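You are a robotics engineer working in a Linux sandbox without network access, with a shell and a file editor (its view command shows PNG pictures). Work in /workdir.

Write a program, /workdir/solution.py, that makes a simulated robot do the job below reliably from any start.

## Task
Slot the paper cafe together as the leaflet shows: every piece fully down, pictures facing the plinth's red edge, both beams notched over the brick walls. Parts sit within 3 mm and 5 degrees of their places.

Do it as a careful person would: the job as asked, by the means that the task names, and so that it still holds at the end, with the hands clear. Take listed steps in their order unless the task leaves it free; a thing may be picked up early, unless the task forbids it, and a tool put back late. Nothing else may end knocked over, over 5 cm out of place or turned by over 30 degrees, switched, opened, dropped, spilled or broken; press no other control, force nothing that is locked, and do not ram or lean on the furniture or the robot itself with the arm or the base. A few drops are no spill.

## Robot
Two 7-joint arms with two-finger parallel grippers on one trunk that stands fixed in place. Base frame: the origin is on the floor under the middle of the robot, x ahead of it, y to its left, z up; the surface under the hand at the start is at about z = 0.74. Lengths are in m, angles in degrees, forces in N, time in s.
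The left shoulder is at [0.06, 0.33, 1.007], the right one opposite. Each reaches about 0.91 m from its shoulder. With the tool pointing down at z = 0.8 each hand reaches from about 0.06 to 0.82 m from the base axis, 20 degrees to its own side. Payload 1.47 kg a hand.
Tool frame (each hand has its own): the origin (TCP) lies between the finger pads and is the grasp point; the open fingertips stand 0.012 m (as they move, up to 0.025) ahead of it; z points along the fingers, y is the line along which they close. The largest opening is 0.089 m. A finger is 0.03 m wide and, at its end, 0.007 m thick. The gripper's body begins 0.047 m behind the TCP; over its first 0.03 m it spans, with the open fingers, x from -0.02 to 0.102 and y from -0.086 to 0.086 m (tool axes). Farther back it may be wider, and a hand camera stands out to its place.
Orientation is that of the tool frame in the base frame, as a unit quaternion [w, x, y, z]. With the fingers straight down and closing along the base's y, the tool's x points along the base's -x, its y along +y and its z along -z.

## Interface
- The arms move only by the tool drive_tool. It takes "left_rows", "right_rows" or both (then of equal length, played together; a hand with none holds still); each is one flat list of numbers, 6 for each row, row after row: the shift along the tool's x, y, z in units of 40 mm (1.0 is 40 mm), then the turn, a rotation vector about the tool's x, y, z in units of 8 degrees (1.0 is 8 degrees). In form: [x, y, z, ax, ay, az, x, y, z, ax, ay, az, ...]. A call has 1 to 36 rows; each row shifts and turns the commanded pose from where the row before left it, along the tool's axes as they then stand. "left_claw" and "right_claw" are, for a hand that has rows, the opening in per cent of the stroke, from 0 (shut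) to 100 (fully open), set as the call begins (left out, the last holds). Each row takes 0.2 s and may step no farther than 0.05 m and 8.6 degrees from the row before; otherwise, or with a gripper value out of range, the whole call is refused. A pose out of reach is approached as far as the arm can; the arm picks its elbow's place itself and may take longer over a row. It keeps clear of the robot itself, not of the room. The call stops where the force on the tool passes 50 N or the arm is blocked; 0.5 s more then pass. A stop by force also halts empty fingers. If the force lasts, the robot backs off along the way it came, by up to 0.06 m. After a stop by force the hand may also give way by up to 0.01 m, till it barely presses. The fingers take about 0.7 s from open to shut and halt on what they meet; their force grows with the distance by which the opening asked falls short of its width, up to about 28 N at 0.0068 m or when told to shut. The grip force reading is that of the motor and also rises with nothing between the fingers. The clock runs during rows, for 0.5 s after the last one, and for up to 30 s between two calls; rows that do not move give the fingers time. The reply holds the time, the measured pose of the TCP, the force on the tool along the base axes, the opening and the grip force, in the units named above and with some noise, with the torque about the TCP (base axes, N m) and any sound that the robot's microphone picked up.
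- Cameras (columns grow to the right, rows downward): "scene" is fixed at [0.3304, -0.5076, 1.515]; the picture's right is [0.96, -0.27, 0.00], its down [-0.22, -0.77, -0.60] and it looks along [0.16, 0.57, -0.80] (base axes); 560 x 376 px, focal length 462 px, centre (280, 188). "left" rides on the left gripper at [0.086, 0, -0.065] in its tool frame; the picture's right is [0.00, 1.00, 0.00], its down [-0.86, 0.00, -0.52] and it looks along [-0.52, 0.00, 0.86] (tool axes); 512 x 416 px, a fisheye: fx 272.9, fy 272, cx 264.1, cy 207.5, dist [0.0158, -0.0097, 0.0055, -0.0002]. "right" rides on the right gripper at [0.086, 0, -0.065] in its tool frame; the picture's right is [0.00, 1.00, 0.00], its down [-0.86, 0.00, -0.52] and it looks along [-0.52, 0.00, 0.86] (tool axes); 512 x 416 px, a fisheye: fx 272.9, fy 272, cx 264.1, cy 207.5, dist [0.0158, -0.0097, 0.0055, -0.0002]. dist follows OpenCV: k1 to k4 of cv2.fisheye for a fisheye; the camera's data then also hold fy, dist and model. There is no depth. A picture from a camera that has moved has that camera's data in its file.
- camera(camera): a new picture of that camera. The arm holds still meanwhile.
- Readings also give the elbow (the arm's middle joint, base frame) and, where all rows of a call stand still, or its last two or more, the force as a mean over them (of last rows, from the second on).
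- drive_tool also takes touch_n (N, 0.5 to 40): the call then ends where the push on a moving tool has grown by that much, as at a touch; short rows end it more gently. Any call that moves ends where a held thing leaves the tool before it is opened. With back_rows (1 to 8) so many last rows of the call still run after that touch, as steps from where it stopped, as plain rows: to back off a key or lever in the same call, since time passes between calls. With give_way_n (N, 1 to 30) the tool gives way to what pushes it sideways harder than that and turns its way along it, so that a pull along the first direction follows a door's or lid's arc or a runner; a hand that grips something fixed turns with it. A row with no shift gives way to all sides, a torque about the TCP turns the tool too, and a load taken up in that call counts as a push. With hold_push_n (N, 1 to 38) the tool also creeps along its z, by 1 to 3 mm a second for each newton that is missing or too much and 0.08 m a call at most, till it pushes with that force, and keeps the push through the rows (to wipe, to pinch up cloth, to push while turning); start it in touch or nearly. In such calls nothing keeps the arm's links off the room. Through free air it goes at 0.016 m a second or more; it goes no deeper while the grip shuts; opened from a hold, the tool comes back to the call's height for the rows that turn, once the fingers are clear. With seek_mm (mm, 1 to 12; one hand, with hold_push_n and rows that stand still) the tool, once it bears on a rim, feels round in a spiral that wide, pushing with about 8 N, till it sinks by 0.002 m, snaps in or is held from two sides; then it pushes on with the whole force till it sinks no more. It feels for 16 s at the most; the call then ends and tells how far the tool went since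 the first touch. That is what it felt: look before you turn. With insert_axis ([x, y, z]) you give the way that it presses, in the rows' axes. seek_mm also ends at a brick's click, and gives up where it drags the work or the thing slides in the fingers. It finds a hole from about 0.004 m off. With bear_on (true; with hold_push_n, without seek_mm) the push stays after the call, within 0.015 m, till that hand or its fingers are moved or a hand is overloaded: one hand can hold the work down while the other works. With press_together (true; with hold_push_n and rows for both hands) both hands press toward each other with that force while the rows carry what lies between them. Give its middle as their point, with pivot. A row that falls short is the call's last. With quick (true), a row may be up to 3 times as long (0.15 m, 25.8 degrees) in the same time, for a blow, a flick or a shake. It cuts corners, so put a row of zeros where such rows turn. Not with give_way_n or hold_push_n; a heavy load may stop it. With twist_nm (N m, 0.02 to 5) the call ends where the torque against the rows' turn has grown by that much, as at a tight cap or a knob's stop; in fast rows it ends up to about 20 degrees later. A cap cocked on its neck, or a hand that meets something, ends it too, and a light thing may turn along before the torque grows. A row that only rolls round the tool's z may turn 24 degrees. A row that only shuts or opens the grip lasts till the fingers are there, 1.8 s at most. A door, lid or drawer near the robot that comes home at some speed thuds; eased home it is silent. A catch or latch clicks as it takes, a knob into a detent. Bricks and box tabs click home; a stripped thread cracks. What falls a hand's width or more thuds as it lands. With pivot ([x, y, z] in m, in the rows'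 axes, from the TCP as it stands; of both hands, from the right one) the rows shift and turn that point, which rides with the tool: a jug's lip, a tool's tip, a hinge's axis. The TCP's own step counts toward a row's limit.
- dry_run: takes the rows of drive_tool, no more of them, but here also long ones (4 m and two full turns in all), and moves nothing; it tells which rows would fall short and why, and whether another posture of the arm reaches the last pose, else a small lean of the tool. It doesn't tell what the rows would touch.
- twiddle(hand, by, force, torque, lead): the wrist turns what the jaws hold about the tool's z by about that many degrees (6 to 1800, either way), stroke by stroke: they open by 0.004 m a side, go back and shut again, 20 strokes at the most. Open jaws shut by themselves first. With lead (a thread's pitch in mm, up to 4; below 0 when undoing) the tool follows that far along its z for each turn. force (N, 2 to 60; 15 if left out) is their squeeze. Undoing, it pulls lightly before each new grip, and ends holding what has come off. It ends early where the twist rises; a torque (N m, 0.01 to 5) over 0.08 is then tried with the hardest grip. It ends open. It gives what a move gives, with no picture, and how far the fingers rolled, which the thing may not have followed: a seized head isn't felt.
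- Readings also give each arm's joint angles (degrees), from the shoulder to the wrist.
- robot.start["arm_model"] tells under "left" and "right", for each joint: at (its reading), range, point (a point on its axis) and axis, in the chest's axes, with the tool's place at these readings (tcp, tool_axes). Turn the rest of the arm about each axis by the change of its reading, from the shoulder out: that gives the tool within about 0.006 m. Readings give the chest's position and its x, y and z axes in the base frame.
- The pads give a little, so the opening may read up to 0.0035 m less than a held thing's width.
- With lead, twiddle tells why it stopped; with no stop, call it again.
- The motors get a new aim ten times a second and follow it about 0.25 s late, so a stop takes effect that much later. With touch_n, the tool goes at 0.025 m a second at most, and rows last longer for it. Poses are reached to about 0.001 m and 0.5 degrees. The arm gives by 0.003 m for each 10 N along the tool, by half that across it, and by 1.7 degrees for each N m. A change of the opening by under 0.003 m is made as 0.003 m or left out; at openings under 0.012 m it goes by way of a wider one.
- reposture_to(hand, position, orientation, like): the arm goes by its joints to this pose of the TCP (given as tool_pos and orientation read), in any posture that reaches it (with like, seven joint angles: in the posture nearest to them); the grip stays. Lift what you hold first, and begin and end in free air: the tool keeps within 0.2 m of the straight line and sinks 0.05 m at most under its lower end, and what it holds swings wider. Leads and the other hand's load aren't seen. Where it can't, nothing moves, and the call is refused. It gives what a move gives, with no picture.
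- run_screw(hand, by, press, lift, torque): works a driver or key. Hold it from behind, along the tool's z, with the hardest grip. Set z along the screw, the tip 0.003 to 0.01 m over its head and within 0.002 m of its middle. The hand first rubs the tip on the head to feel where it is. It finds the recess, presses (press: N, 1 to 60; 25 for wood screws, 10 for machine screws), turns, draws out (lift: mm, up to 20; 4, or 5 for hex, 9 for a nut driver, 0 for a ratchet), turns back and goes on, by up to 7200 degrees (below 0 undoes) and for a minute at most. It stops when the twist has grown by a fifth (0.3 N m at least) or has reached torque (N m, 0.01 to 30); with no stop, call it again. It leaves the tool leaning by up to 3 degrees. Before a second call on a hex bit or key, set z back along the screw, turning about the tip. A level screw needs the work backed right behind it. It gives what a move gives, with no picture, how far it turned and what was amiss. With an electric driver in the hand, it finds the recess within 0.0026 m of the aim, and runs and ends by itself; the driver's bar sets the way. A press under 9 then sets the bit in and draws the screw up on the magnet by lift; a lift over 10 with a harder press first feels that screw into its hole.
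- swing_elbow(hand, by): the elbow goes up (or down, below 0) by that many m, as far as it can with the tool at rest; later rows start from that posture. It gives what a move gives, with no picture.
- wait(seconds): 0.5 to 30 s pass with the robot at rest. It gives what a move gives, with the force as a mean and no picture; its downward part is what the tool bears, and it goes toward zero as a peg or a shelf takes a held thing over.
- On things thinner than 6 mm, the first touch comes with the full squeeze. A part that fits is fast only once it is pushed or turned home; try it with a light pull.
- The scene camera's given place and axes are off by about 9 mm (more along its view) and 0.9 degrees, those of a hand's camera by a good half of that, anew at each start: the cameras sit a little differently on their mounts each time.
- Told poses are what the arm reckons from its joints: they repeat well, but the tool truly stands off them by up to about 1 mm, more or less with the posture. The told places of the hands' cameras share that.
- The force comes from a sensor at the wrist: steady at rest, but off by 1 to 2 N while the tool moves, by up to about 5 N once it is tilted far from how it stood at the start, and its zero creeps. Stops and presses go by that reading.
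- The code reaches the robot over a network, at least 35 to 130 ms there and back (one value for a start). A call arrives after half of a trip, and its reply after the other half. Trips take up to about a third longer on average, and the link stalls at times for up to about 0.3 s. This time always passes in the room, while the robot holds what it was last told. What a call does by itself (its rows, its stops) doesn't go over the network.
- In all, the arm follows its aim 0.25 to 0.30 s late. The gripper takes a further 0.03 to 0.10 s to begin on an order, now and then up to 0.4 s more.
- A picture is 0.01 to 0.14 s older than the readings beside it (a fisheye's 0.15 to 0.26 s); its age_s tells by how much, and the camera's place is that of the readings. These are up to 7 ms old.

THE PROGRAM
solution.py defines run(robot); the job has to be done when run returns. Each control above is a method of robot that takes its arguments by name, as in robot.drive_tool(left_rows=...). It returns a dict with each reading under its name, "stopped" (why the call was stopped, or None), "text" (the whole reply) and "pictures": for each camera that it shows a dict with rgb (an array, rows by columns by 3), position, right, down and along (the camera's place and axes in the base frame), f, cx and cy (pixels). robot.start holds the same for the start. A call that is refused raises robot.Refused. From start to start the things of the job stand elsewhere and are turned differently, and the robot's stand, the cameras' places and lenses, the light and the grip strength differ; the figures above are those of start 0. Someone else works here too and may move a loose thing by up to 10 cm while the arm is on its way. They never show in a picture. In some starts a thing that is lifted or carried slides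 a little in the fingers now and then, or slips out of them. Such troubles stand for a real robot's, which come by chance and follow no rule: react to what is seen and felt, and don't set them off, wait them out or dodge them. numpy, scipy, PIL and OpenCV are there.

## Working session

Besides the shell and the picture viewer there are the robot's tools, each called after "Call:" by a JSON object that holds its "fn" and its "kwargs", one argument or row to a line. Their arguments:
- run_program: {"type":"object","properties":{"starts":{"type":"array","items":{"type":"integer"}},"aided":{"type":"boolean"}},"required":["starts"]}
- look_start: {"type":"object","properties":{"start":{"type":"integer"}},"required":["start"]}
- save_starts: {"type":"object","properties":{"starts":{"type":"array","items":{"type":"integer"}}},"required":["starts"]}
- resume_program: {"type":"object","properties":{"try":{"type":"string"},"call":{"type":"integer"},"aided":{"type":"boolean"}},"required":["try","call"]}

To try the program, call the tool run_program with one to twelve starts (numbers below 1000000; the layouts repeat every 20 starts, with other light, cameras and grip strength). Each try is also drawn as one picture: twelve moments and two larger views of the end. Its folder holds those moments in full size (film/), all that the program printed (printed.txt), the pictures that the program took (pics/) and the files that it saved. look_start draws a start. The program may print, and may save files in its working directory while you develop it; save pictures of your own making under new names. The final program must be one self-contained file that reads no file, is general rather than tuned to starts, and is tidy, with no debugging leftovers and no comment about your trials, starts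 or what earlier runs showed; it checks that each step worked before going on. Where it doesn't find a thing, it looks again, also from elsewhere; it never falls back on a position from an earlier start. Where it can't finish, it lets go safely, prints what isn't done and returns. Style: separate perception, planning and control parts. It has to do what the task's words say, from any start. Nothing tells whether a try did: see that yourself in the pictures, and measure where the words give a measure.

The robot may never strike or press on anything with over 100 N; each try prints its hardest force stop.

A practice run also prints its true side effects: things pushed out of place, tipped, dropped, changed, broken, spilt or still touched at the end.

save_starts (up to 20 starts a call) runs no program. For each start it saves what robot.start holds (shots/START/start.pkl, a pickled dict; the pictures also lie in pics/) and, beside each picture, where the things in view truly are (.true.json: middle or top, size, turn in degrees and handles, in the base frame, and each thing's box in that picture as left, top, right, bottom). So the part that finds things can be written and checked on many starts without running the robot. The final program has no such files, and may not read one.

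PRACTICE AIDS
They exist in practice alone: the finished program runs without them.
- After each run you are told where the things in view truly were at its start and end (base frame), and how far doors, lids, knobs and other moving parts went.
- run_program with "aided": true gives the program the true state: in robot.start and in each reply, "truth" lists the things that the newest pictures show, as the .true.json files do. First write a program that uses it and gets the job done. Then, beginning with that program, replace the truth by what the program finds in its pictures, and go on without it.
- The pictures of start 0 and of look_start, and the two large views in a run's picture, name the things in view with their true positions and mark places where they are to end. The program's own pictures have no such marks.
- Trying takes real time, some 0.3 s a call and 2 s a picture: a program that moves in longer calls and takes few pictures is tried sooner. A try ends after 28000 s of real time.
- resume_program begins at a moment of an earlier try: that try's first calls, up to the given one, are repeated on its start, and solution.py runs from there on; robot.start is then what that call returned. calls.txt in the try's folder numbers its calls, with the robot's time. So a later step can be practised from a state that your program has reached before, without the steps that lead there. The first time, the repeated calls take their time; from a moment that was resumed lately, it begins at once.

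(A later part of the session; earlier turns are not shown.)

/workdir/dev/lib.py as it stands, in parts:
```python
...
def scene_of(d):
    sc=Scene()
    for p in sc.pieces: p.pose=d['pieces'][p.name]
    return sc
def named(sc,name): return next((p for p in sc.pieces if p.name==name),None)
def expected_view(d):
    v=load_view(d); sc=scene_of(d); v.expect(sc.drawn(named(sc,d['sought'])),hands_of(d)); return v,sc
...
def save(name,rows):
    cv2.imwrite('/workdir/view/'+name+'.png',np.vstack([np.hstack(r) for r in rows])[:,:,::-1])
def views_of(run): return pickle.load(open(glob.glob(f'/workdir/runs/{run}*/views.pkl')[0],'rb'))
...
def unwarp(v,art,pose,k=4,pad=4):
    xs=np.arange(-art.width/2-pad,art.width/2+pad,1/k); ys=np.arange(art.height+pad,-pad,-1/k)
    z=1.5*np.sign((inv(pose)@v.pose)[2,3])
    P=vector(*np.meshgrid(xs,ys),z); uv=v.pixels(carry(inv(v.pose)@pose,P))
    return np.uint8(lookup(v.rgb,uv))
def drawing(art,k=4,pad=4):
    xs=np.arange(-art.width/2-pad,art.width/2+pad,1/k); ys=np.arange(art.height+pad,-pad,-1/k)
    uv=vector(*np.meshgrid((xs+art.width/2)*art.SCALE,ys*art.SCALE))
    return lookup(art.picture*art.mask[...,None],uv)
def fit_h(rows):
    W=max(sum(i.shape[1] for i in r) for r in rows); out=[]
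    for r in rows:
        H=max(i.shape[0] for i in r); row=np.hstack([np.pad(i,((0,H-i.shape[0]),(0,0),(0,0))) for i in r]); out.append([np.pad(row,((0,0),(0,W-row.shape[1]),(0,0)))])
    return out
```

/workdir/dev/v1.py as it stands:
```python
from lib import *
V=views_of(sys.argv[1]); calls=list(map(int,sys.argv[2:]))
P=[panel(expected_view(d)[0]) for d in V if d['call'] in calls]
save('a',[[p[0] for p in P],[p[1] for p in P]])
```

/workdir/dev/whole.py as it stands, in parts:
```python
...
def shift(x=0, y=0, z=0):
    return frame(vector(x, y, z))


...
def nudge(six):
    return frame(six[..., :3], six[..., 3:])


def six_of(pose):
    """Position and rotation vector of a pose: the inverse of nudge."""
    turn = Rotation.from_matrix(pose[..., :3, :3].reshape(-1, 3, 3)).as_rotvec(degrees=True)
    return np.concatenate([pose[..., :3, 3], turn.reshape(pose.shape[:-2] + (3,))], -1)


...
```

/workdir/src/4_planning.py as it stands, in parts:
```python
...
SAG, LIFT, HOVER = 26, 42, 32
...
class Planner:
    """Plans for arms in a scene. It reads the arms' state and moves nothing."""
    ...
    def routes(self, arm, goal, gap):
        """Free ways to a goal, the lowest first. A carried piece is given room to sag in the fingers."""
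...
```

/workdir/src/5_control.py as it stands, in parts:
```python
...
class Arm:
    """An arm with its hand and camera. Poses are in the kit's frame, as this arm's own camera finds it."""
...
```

```bash
cd /workdir && grep -v "> choose_grasp" runs/014_start0/printed.txt | cut -c1-220 | sed -n '/#279  > fetch/,/#304/p'; grep -v "view .* plinth\|> choose_grasp\|parked" runs/014_start0/printed.txt | cut -c1-200 | sed -n '/#316/,$p' | head -150
```

```text
 445.3 #279  > fetch  round table
 445.3 #279    < choose_grasp (left, G([ 2.8 41.6  0.  89.8 -7.9 -7.9] gap 18 w 3 bite 33 pitch 0)) cpu 0.4
 445.3 #279    parked right [  36.  -54.  -29.  141.  -23.   90. -132.]
 456.2 #282    view left plinth None
 456.2 #282    near S([-45.  290.5 -16.   65.2 -65.2 -71.8] gain 0.44 like 0.78 cover 1.16)
 456.2 #282    = round table centre [-42.6 290.5   8.6] yaw -90.0 tilt 5.5  TRUE [-45. 291.   9.] yaw -90.0 tilt 0
 456.2 #282    < choose_grasp (left, G([-0.  44.1  0.  90.   0.  -0. ] gap 18 w 3 bite 29 pitch 0)) cpu 0.1
 461.1 #285    . left stop: - F [-0.1 -0.4  0.2] gap 17.6  
 462.7 #286    . left stop: - F [-2.4  0.7  0.2] gap 3.6  
 464.4 #287  > place  left
 464.4 #287    parked right [  36.  -54.  -29.  141.  -23.   90. -132.]
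 468.5 #289    > measure_grip  left
 468.5 #290      view left plinth None
 468.5 #290      view left plinth [18.12, -24.99, 0.38, 0.05, -0.05, -1.67]
round table: the board has been moved
 468.5 #290  > place  left
 468.5 #290    parked right [  36.  -54.  -29.  141.  -23.   90. -132.]
 470.6 #292    > measure_grip  left
 470.6 #293      view left plinth [-0.15, 0.12, -0.07, 0.09, 0.01, 0.04]
 474.0 #296      view right plinth [-0.12, 0.42, 1.03, 0.07, 0.11, 0.22]
 474.0 #296      near S([-18.5  -1.4  32.   69.6 -69.1 -69.7] gain 0.02 like 0.92 cover 0.12)
round table: the right camera finds no place to look from
 474.0 #296  > place  left
 475.5 #298    > measure_grip  left
 475.5 #299      view left plinth [-0.11, -0.26, -0.16, 0.02, 0.03, -0.05]
 475.5 #300      view right plinth [-0.07, -0.28, 0.02, -0.03, 0.06, -0.18]
 475.5 #300      near S([-18.5  -1.6  33.1  68.4 -69.8 -68.4] gain 0.01 like 0.88 cover 0.12)
round table: the right camera finds no place to look from
 475.5 #300  > place  left
 477.5 #302    > measure_grip  left
 477.5 #303      view left plinth [-0.04, 0.04, -0.08, -0.01, 0.03, 0.0]
 477.5 #304      view right plinth [0.12, 0.13, -0.06, 0.02, 0.08, 0.07]
 497.1 #316    near S([ -45.  -164.3  -16.    68.3  -68.3  -69.9] gain 0.52 like 0.89 cover 1.02)
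 497.1 #316    = red chair centre [ -45.  -164.3   11. ] yaw -90.0 tilt 0.0  TRUE [ -49. -163.   11.] yaw -92.0 tilt 0
 497.1 #316    < choose_grasp (right, G([  -0.    44.6    0.    -0.  -127.3  127.3] gap 18 w 3 bite 33 pitch 0)) cpu 0.1
 501.6 #319    . right stop: - F [-0.3  0.2  0.2] gap 18.0  
 503.2 #320    . right stop: - F [ 2.2 -0.4  0.3] gap 2.7  
 505.0 #321  > place  right
 508.9 #323    > measure_grip  right
 513.9 #328      near S([-19.2  33.6  34.1  69.1 -69.6 -68.8] gain 0.03 like 0.78 cover 0.09)
red chair: the left camera finds no place to look from
 513.9 #328  > place  right
 515.4 #330    > measure_grip  right
 515.4 #332      near S([-19.2  33.8  34.6  69.9 -69.  -69.5] gain 0.03 like 0.75 cover 0.08)
red chair: the left camera finds no place to look from
 515.4 #332  > place  right
 517.5 #334    > measure_grip  right
 517.5 #336      near S([-19.5  34.   34.4  70.  -68.3 -70.3] gain 0.03 like 0.76 cover 0.07)
 520.8 #339      near S([-19.5  33.6  34.4  70.1 -68.3 -70.3] gain 0.03 like 0.67 cover 0.15)
 520.8 #339      = red chair centre [-19.3  33.   61.4] yaw -89.9 tilt 1.3  TRUE [-19.  32.  59.] yaw -92.0 tilt 0
 520.8 #339      grip [  -0.1   41.9   -0.    -1.1  126.6 -126.6]
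 522.3 #340    > insert right
 526.5 #341      . right stop: stopped in row 19 (right hand): the force on the tool changed by as mu F [0.  2.  0.5] gap 2.7 [-0.4  3.6  0.   0.   0.1 -0.2] 
 528.3 #342      . right stop: stopped in row 6 (right hand): the force on the tool changed by as muc F [0.  1.8 0.8] gap 2.7 [-0.5  3.7  0.1 -0.1 -0.4  0.2] 
 528.3 #342    < insert False cpu 0.0
red chair: it does not go in
 530.1 #343  > hand_over  right
 539.2 #347    > set_down  right
 549.9 #350      . right stop: stopped in row 36 (right hand): the force on the tool changed by as mu F [-0.6 -0.3  1.5] gap 2.7 [232.6  -1.2 -10.   -0.5  62.1  -1. ] 
red chair: the hands cannot meet
 553.2 #352  > search  red chair
 568.0 #365    anywhere S([  -7.8 -198.9  -14.7   91.4  -13.3  -13.7] gain 0.51 like 0.64 cover 1.12)
 581.5 #371    anywhere S([  -8.  -199.4  -15.2   88.4  -23.1  -23. ] gain 1.72 like 0.77 cover 2.90)
 581.5 #371    = red chair centre [  -8.1 -199.7   11.8] yaw -29.4 tilt 0.6  TRUE [ -13. -199.   11.] yaw -30.0 tilt 0
 581.5 #371  > fetch  red chair
 581.5 #371    < choose_grasp (right, G([  -4.4   49.7    0.   -10.7  122.  -122. ] gap 18 w 3 bite 29 pitch 0)) cpu 0.1
 592.1 #374    . right stop: - F [-0.3  0.1  0.4] gap 18.4  
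 593.7 #375    . right stop: - F [-0.2  0.1  0.8] gap 2.7  
 595.5 #376  > place  right
 601.2 #378    > measure_grip  right
 604.0 #382      near S([-19.3  32.6  32.2  69.3 -69.1 -68.7] gain -0.01 like 0.87 cover 0.26)
red chair: the left camera finds no place to look from
 604.0 #382  > place  right
 605.6 #384    > measure_grip  right
 605.6 #386      near S([-19.2  33.9  32.5  69.7 -69.1 -69.7] gain -0.01 like 0.87 cover 0.25)
red chair: the left camera finds no place to look from
 605.6 #386  > place  right
 607.6 #388    > measure_grip  right
 607.6 #390      near S([-19.2  33.9  32.3  69.5 -69.2 -69.5] gain -0.01 like 0.87 cover 0.25)
red chair: the left camera finds no place to look from
 607.6 #390  > place  right
 609.6 #392    > measure_grip  right
 609.6 #394      near S([-19.2  33.8  32.4  69.3 -69.4 -69.3] gain -0.01 like 0.87 cover 0.25)
red chair: the left camera finds no place to look from
 609.6 #394  > place  right
 611.6 #396    > measure_grip  right
 611.6 #398      near S([-19.1  33.7  32.5  69.1 -69.5 -69.1] gain -0.01 like 0.88 cover 0.25)
red chair: the left camera finds no place to look from
 611.6 #398  > place  right
 613.8 #400    > measure_grip  right
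 613.8 #402      near S([-19.4  32.7  32.3  69.3 -69.3 -69.3] gain -0.01 like 0.87 cover 0.25)
red chair: the left camera finds no place to look from
 613.8 #402  > place  right
 615.8 #404    > measure_grip  right
 615.8 #406      near S([-19.4  32.8  32.2  69.3 -69.4 -69.2] gain -0.01 like 0.87 cover 0.25)
red chair: the left camera finds no place to look from
 615.8 #406  > place  right
 618.0 #408    > measure_grip  right
 618.0 #410      near S([-19.4  32.8  32.2  69.2 -69.4 -69.2] gain -0.01 like 0.87 cover 0.25)
red chair: the left camera finds no place to look from
 618.0 #410  > place  right
 620.0 #412    > measure_grip  right
 620.0 #414      near S([-18.2  33.1  32.1  68.7 -69.7 -68.7] gain -0.00 like 0.88 cover 0.25)
 624.4 #417      near S([-18.2  33.   31.9  68.7 -69.8 -68.7] gain -0.03 like 0.85 cover 0.72)
red chair: the left camera finds no place to look from
 624.4 #417  > set_down  right
 637.2 #420    . right stop: stopped in row 36 (right hand): the force on the tool changed by as mu F [-1.2 -0.6  2.1] gap 2.7 [232.5  -3.2  -8.2   0.1  -0.1  -0. ] 
 640.5 #422  > fetch  flower box
flower box: no hand can get at it
 640.5 #422  > search  flower box
 663.0 #437    anywhere S([ 135.7  -66.8   79.4    1.2 -109.6   -2.5] gain 0.37 like 0.62 cover 1.06)
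 676.9 #443    anywhere S([145.5 -42.1  61.6  90.5 -86.7 -65.8] gain 1.08 like 0.61 cover 3.22)
 676.9 #443    = flower box centre [137.3 -44.3  79.7] yaw -93.1 tilt 25.1  TRUE [ -51. -268.    4.] yaw -92.0 tilt 0
 676.9 #443  > fetch  flower box
flower box: no hand can get at it
 676.9 #443  > search  flower box
 709.7 #458    anywhere S([ 39.7  36.   19.7  70.  -69.2 -69.1] gain 0.37 like 0.83 cover 1.17)
 721.4 #464    anywhere S([ 40.   36.3  19.8  70.8 -69.5 -69.8] gain 1.11 like 0.87 cover 3.22)
 721.4 #464    = flower box centre [39.7 35.9 39.8] yaw -90.1 tilt 1.5  TRUE [ -51. -268.    4.] yaw -92.0 tilt 0
 721.4 #464  > fetch  flower box
flower box: no hand can get at it
 721.4 #464  > search  flower box
 735.6 #466    > unfold right
 750.5 #479    anywhere S([ 41.9 -30.   24.8  74.1 -66.  -72.7] gain 0.28 like 0.77 cover 0.69)
 761.8 #485    anywhere S([ 45.  -31.8  29.1  72.6 -73.  -62.8] gain 1.33 like 0.77 cover 3.56)
 761.8 #485    = flower box centre [ 43.  -30.9  49. ] yaw -87.8 tilt 6.4  TRUE [ -51. -268.    4.] yaw -92.0 tilt 0
 761.8 #485  > fetch  flower box
flower box: no hand can get at it
 761.8 #485  > search  flower box
 781.0 #497    anywhere S([ 40.4 -53.4  47.1  -3.1 -88.1   3.3] gain 0.13 like 0.78 cover 0.53)
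 795.8 #503    anywhere S([ 45.7 -33.6  30.2  78.8 -73.6 -68.6] gain 0.52 like 0.66 cover 2.26)
 795.8 #503    = flower box centre [ 42.7 -35.2  49.9] yaw -90.0 tilt 9.7  TRUE [ -51. -268.    4.] yaw -92.0 tilt 0
 795.8 #503  > fetch  flower box
flower box: no hand can get at it
 795.8 #503  > search  flower box
 819.5 #517    anywhere S([ 40.3 -37.5  25.4  69.3 -68.1 -72.1] gain 0.29 like 0.80 cover 0.88)
 831.4 #523    anywhere S([ 46.  -36.1  30.1  77.2 -75.7 -70.1] gain 1.20 like 0.84 cover 3.75)
 831.4 #523    = flower box centre [ 43.  -37.4  49.8] yaw -92.5 tilt 9.4  TRUE [ -51. -268.    4.] yaw -92.0 tilt 0
 831.4 #523  > fetch  flower box
flower box: no hand can get at it
 831.4 #523  > search  flower box
 854.9 #535    anywhere S([132.4 -37.5  55.2  70.2 -74.9 -64.1] gain 0.09 like 0.75 cover 0.29)
 868.2 #541    anywhere S([143.9 -35.9  59.7  87.4 -82.4 -62.2] gain 0.75 like 0.61 cover 2.76)
 868.2 #541    = flower box centre [136.9 -37.4  78.4] yaw -89.8 tilt 21.0  TRUE [ -51. -268.    4.] yaw -92.0 tilt 0
 868.2 #541  > fetch  flower box
flower box: no hand can get at it
 868.2 #541  > search  flower box
 891.1 #551    anywhere S([148.1 -47.9  66.8  92.3 -88.4 -86.1] gain 0.44 like 0.67 cover 1.24)
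 903.4 #557    anywhere S([147.7 -47.1  66.7  91.  -88.8 -85.7] gain 1.20 like 0.67 cover 3.35)
 903.4 #557    = flower box centre [139.7 -52.2  84.3] yaw -104.1 tilt 28.4  TRUE [ -51. -268.    4.] yaw -92.0 tilt 0
 903.4 #557  > fetch  flower box
 903.4 #557    < choose_grasp (left, G([ -17.8   51.7  -11.7  -25.2   93.9 -122.4] gap 22 w 3 bite 9.0 pitch 15)) cpu 2.0
 916.7 #559    > unfold right
 927.7 #563    . left stop: - F [-0.6  1.  -0.1] gap 21.6  
 931.5 #565    . left stop: - F [-0.4  0.7  0. ] gap 0.0  
flower box: the fingers missed it
 934.5 #567  > fetch  chalkboard
 934.5 #567    < choose_grasp (left, G([-0.  43.1  0.  90.   0.  -0. ] gap 18 w 3 bite 29 pitch 0)) cpu 0.4
 942.1 #570    near S([-45.  189.3 -16.   84.7 -84.7 -57.8] gain -0.05 like 0.19 cover 0.68)
chalkboard: it is no longer where it stood
 942.1 #570  > search  chalkboard
 956.2 #583    anywhere S([  45.2   50.9   60.    21.  -153.1  -33. ] gain 0.01 like 0.65 cover 0.04)
 977.0 #593    anywhere S([-112.1  145.8   22.    73.   -57.9   61.9] gain -0.04 like 0.35 cover 0.05)
 999.5 #605    anywhere S([ 133.   202.3   67.4    8.6 -125.    -3.7] gain 0.15 like 0.55 cover 0.36)
1014.4 #611    anywhere S([140.6 234.1 -10.3  84.3  73.8  90.6] gain 0.10 like 0.32 cover 0.46)
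1034.9 #623    anywhere S([  16.8   39.1   17.3 -130.8    5.  -119.7] gain 0.06 like 0.59 cover 0.26)
1047.5 #629    anywhere S([  16.5   43.6   17.5  134.8   -8.1 -111.2] gain 0.17 like 0.46 cover 1.05)
1070.4 #641    anywhere S([ 131.7   41.4   84.7  135.8   -5.4 -110.8] gain 0.33 like 0.71 cover 0.91)
1082.3 #647    anywhere S([ 132.9   -7.7   82.     1.  -104.2    1.5] gain 0.63 like 0.67 cover 1.93)
1082.3 #647    = chalkboard centre [132.3  16.5  81.8] yaw 179.6 tilt 90.5  TRUE [-39. 182.  -2.] yaw 89.0 tilt 95
1082.3 #647  > fetch  chalkboard
chalkboard: no hand can get at it
1082.3 #647  > search  chalkboard
1109.6 #660    anywhere S([ 132.9  -56.7   75.2   14.8 -108.3  -39. ] gain 0.41 like 0.74 cover 1.08)
1124.4 #666    anywhere S([ 135.3   17.9   82.1 -149.9    3.7   98.9] gain 0.76 like 0.68 cover 2.18)
1124.4 #666    = chalkboard centre [134.4  -6.3  82.5] yaw -4.5 tilt 89.0  TRUE [-39. 182.  -2.] yaw 89.0 tilt 95
1124.4 #666  > fetch  chalkboard
chalkboard: no hand can get at it
1124.4 #666  > search  chalkboard
1143.6 #678    anywhere S([ 138.6  -31.5   95.8 -135.7  -12.3   74.2] gain 0.48 like 0.64 cover 1.33)
1152.5 #684    anywhere S([ 140.3  -27.1   96.  -136.8   -5.    82.2] gain 1.05 like 0.63 cover 3.11)
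1152.5 #684    = chalkboard centre [137.2 -49.7  88. ] yaw 25.5 tilt 109.2  TRUE [-39. 182.  -2.] yaw 89.0 tilt 95
```

View /workdir/runs/014_start0/film.png

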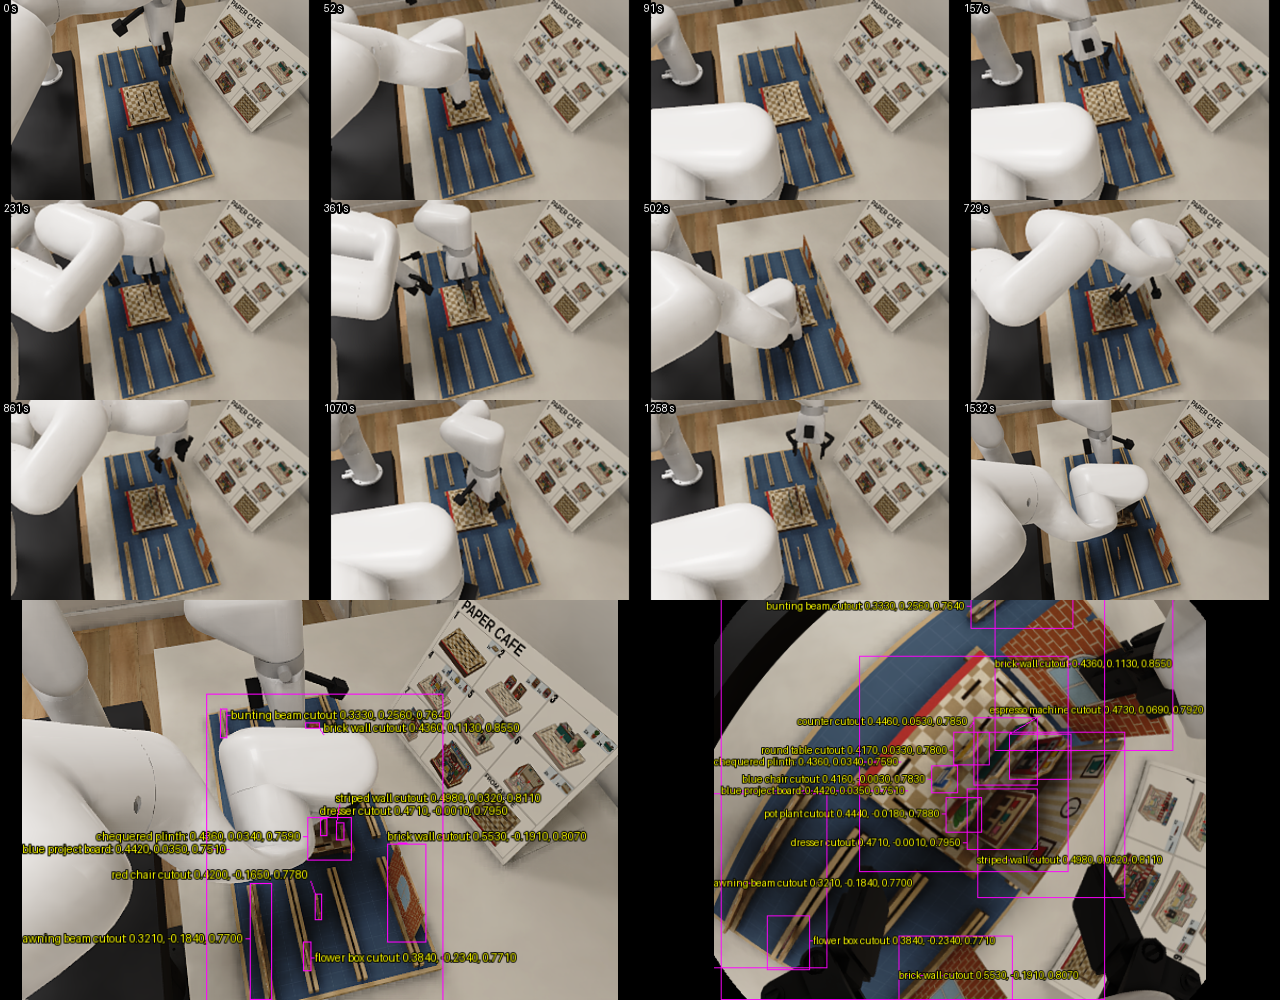

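```bash
cd /workdir/dev && sed -n 280,292p ../runs/014_start0/calls.txt; cat >> lib.py <<'EOF'
class Stub:
    def __init__(s,a,side,sc):
        s.side=side; s.name='left' if side>0 else 'right'; s.kit=a['kit']; s.mount=a['mount']; s.pose=a['pose']; s.gap=a['gap']; s.grip=a['grip']; s.held=named(sc,a['held']); s.chest=shift(z=1007); s.width=s.gap
    shoulder,home,columns,load=Arm.shoulder,Arm.home,Arm.columns,Arm.load
def stubs(d):
    sc=scene_of(d); sc.unsurveyed=[]; L,R=Stub(d['arms'][0],1,sc),Stub(d['arms'][1],-1,sc); L.other,R.other=R,L
    return sc,Planner(sc),L,R
EOF
python - <<'EOF'
from lib import *
V={d['call']:d for d in views_of('014')}
print(sorted(V)[60:75])
sc,pl,L,R=stubs(V[282]); p=named(sc,'round table')
pose=nudge(np.array([-45,290.5,-16,65.2,-65.2,-71.8])); grip=nudge(np.array([0,44.1,0,90,0,0.]))
L.pose=shift(z=LIFT)@pose@grip; L.grip=grip; L.held=p; L.gap=3; p.pose=None
goal=shift(z=44)@p.seat@grip
print('start',six_of(L.pose))
for w in itertools.islice(pl.routes(L,goal,3),2): print(np.array([six_of(x) for x in w]))
save('a',[[np.uint8(V[c]['rgb']) for c in (282,293,296)]])
EOF
ls ../runs/014_start0/pics | grep "^2[89]"
```

```text
280 452.2 s dry_run
281 456.2 s drive_tool
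282 456.2 s camera
283 456.7 s dry_run
284 458.7 s drive_tool
285 461.1 s drive_tool
286 462.7 s drive_tool
287 464.4 s drive_tool
288 464.5 s dry_run
289 468.5 s drive_tool
290 468.5 s camera
291 469.4 s dry_run
292 470.6 s drive_tool
[332, 335, 336, 339, 356, 359, 362, 365, 368, 371, 379, 382, 385, 386, 389]
start [ -40.76  290.5    69.9   124.45 -124.45   -6.  ]
[[ -40.76  290.5    76.1   124.45 -124.45   -6.  ]
 [ -19.    290.5    76.1   127.28 -127.28   -0.  ]
 [ -19.     -2.     76.1   127.28 -127.28   -0.  ]
 [ -19.     -2.     76.1   127.28 -127.28   -0.  ]]
[[ -40.76  290.5    76.1   124.45 -124.45   -6.  ]
 [ -64.    290.5    76.1   127.28 -127.28   -0.  ]
 [ -64.     -2.     76.1   127.28 -127.28   -0.  ]
 [ -19.     -2.     76.1   127.28 -127.28   -0.  ]
 [ -19.     -2.     76.1   127.28 -127.28   -0.  ]]
284_left.json
284_left.png
287_right.json
287_right.png
```

View /workdir/view/a.png

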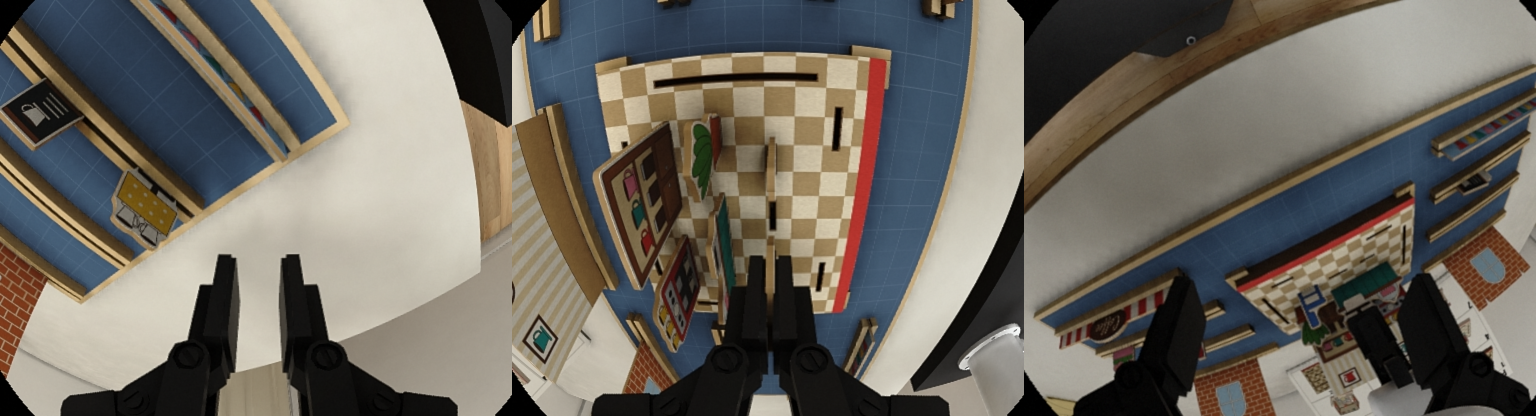

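```bash
cd /workdir/dev && python v1.py 014 250 328 382 58; cp ../view/a.png ../view/b.png; python v1.py 014 461 464 124 127; python - <<'EOF'
import cv2,numpy as np
a,b=cv2.imread('../view/a.png'),cv2.imread('../view/b.png'); print(a.shape,b.shape)
from lib import *
print([ (d['call'],d['arm'][0]) for d in views_of('014')][:12])
EOF
```

```text
(832, 2048, 3) (832, 1536, 3)
[(56, 'r'), (59, 'r'), (65, 'l'), (68, 'l'), (73, 'r'), (76, 'r'), (82, 'l'), (85, 'l'), (88, 'l'), (91, 'l'), (94, 'l'), (97, 'l')]
```

View /workdir/view/b.png

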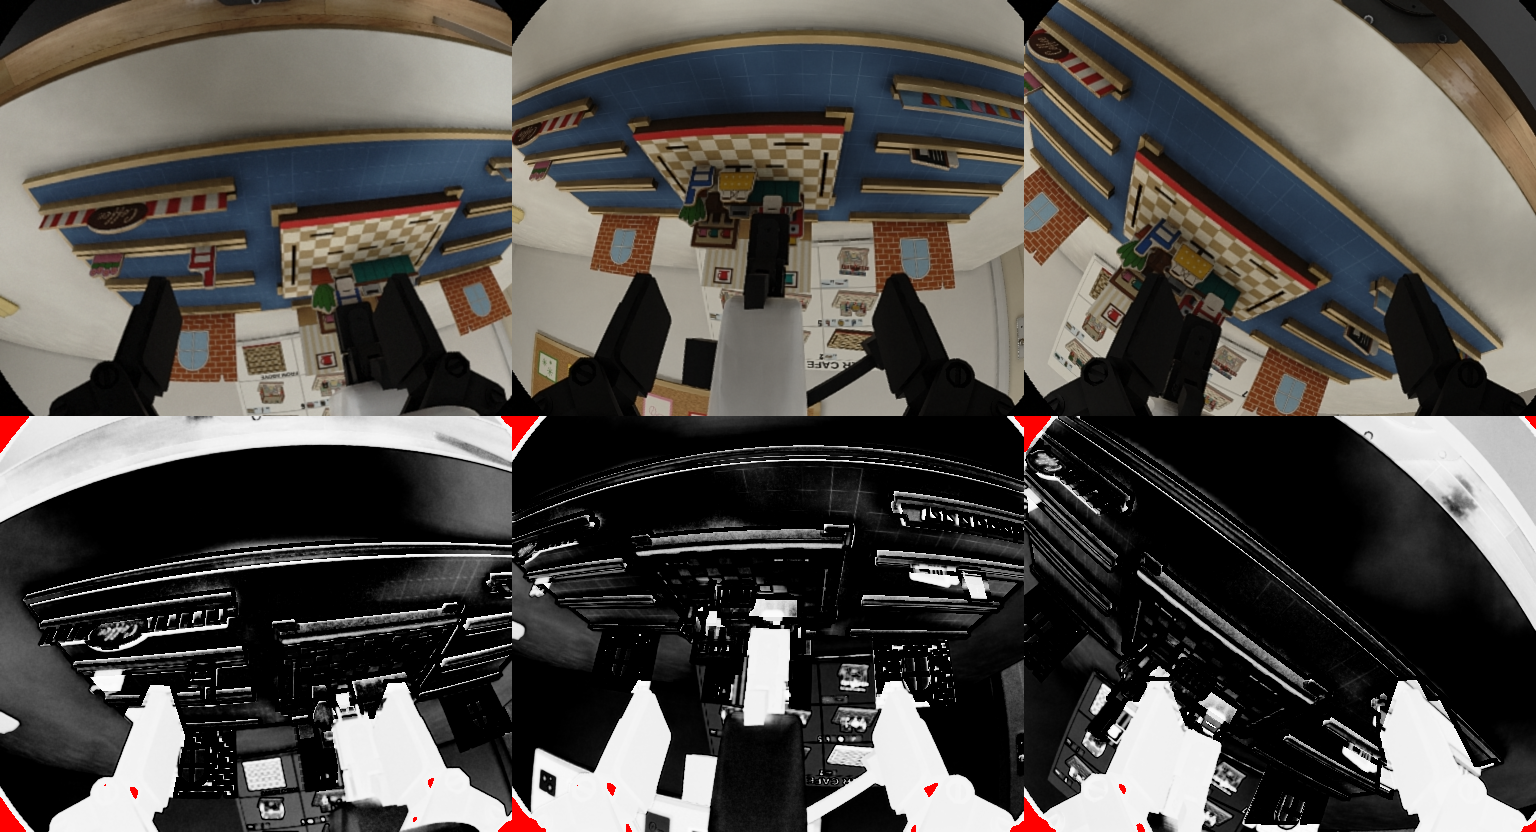

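View /workdir/view/a.png

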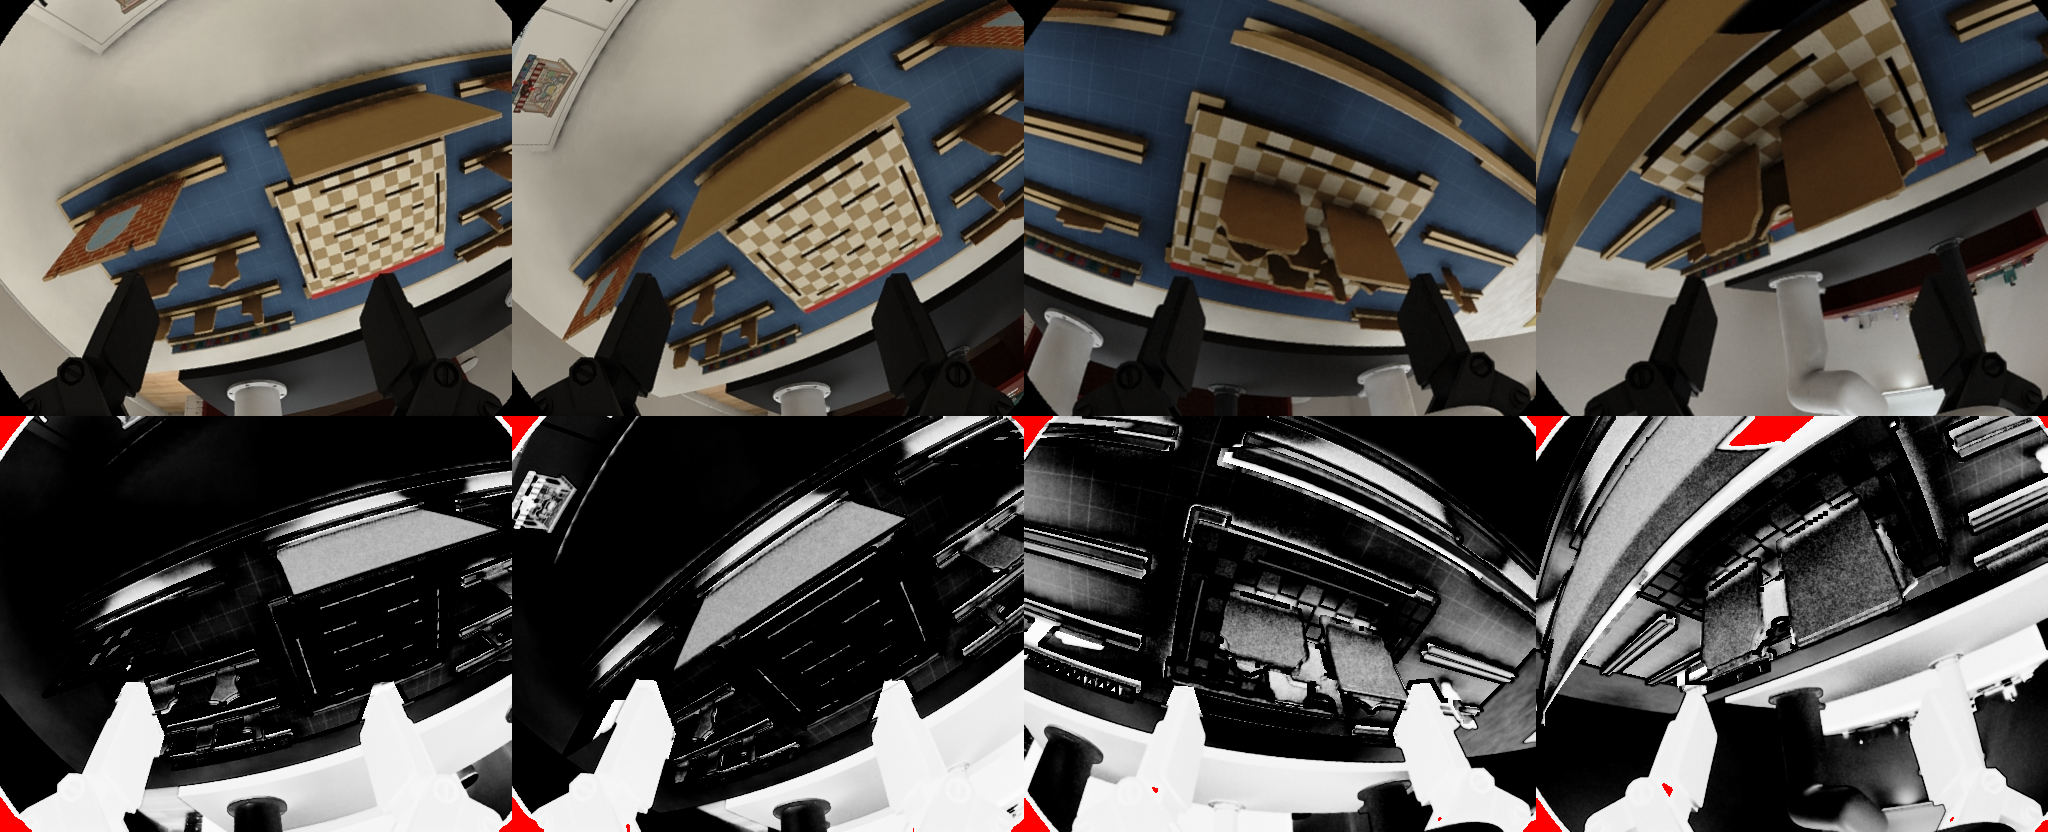

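```bash
cd /workdir/dev && cat > v5.py <<'EOF'
from lib import *
V={d['call']:d for d in views_of('014')}
rows=[[],[]]
for c,six in ((250,[-18.9,-36,33.6,69.2,-69.5,-69.5]),(328,[-19.2,33.6,34.1,69.1,-69.6,-68.8]),(382,[-19.3,32.6,32.2,69.3,-69.1,-68.7]),(199,[9.2,-52.6,32.1,68.4,-70.4,-68.1]),(296,[-18.5,-1.4,32,69.6,-69.1,-69.7])):
    d=V[c]; v,sc=expected_view(d); art=named(sc,d['sought']).art; pose=nudge(np.array(six,float))
    a=unwarp(v,art,pose,7,6); b=drawing(art,7,6)
    e=cv2.Canny(b,40,80)>0; a2=np.uint8(np.clip(a*1.8,0,255)); a3=a2.copy(); a3[e]=(0,255,0)
    rows[0]+= [a2,a3]
    v.rgb=np.dstack([v.novelty*255,v.novelty*255,(v.depth<norm(v.pose[:3,3]-pose[:3,3])-10)*255]).astype(np.float32); n=unwarp(v,art,pose,7,6); n[e]=(0,255,0)
    rows[1]+=[b,n]
    print(c,norm(v.pose[:3,3]-pose[:3,3]))
save('a',fit_h(rows))
EOF
python v5.py
```

```text
250 263.8457049536711
328 241.03105252088758
382 245.39006426600557
199 267.3102468915875
296 273.2289024731097
```

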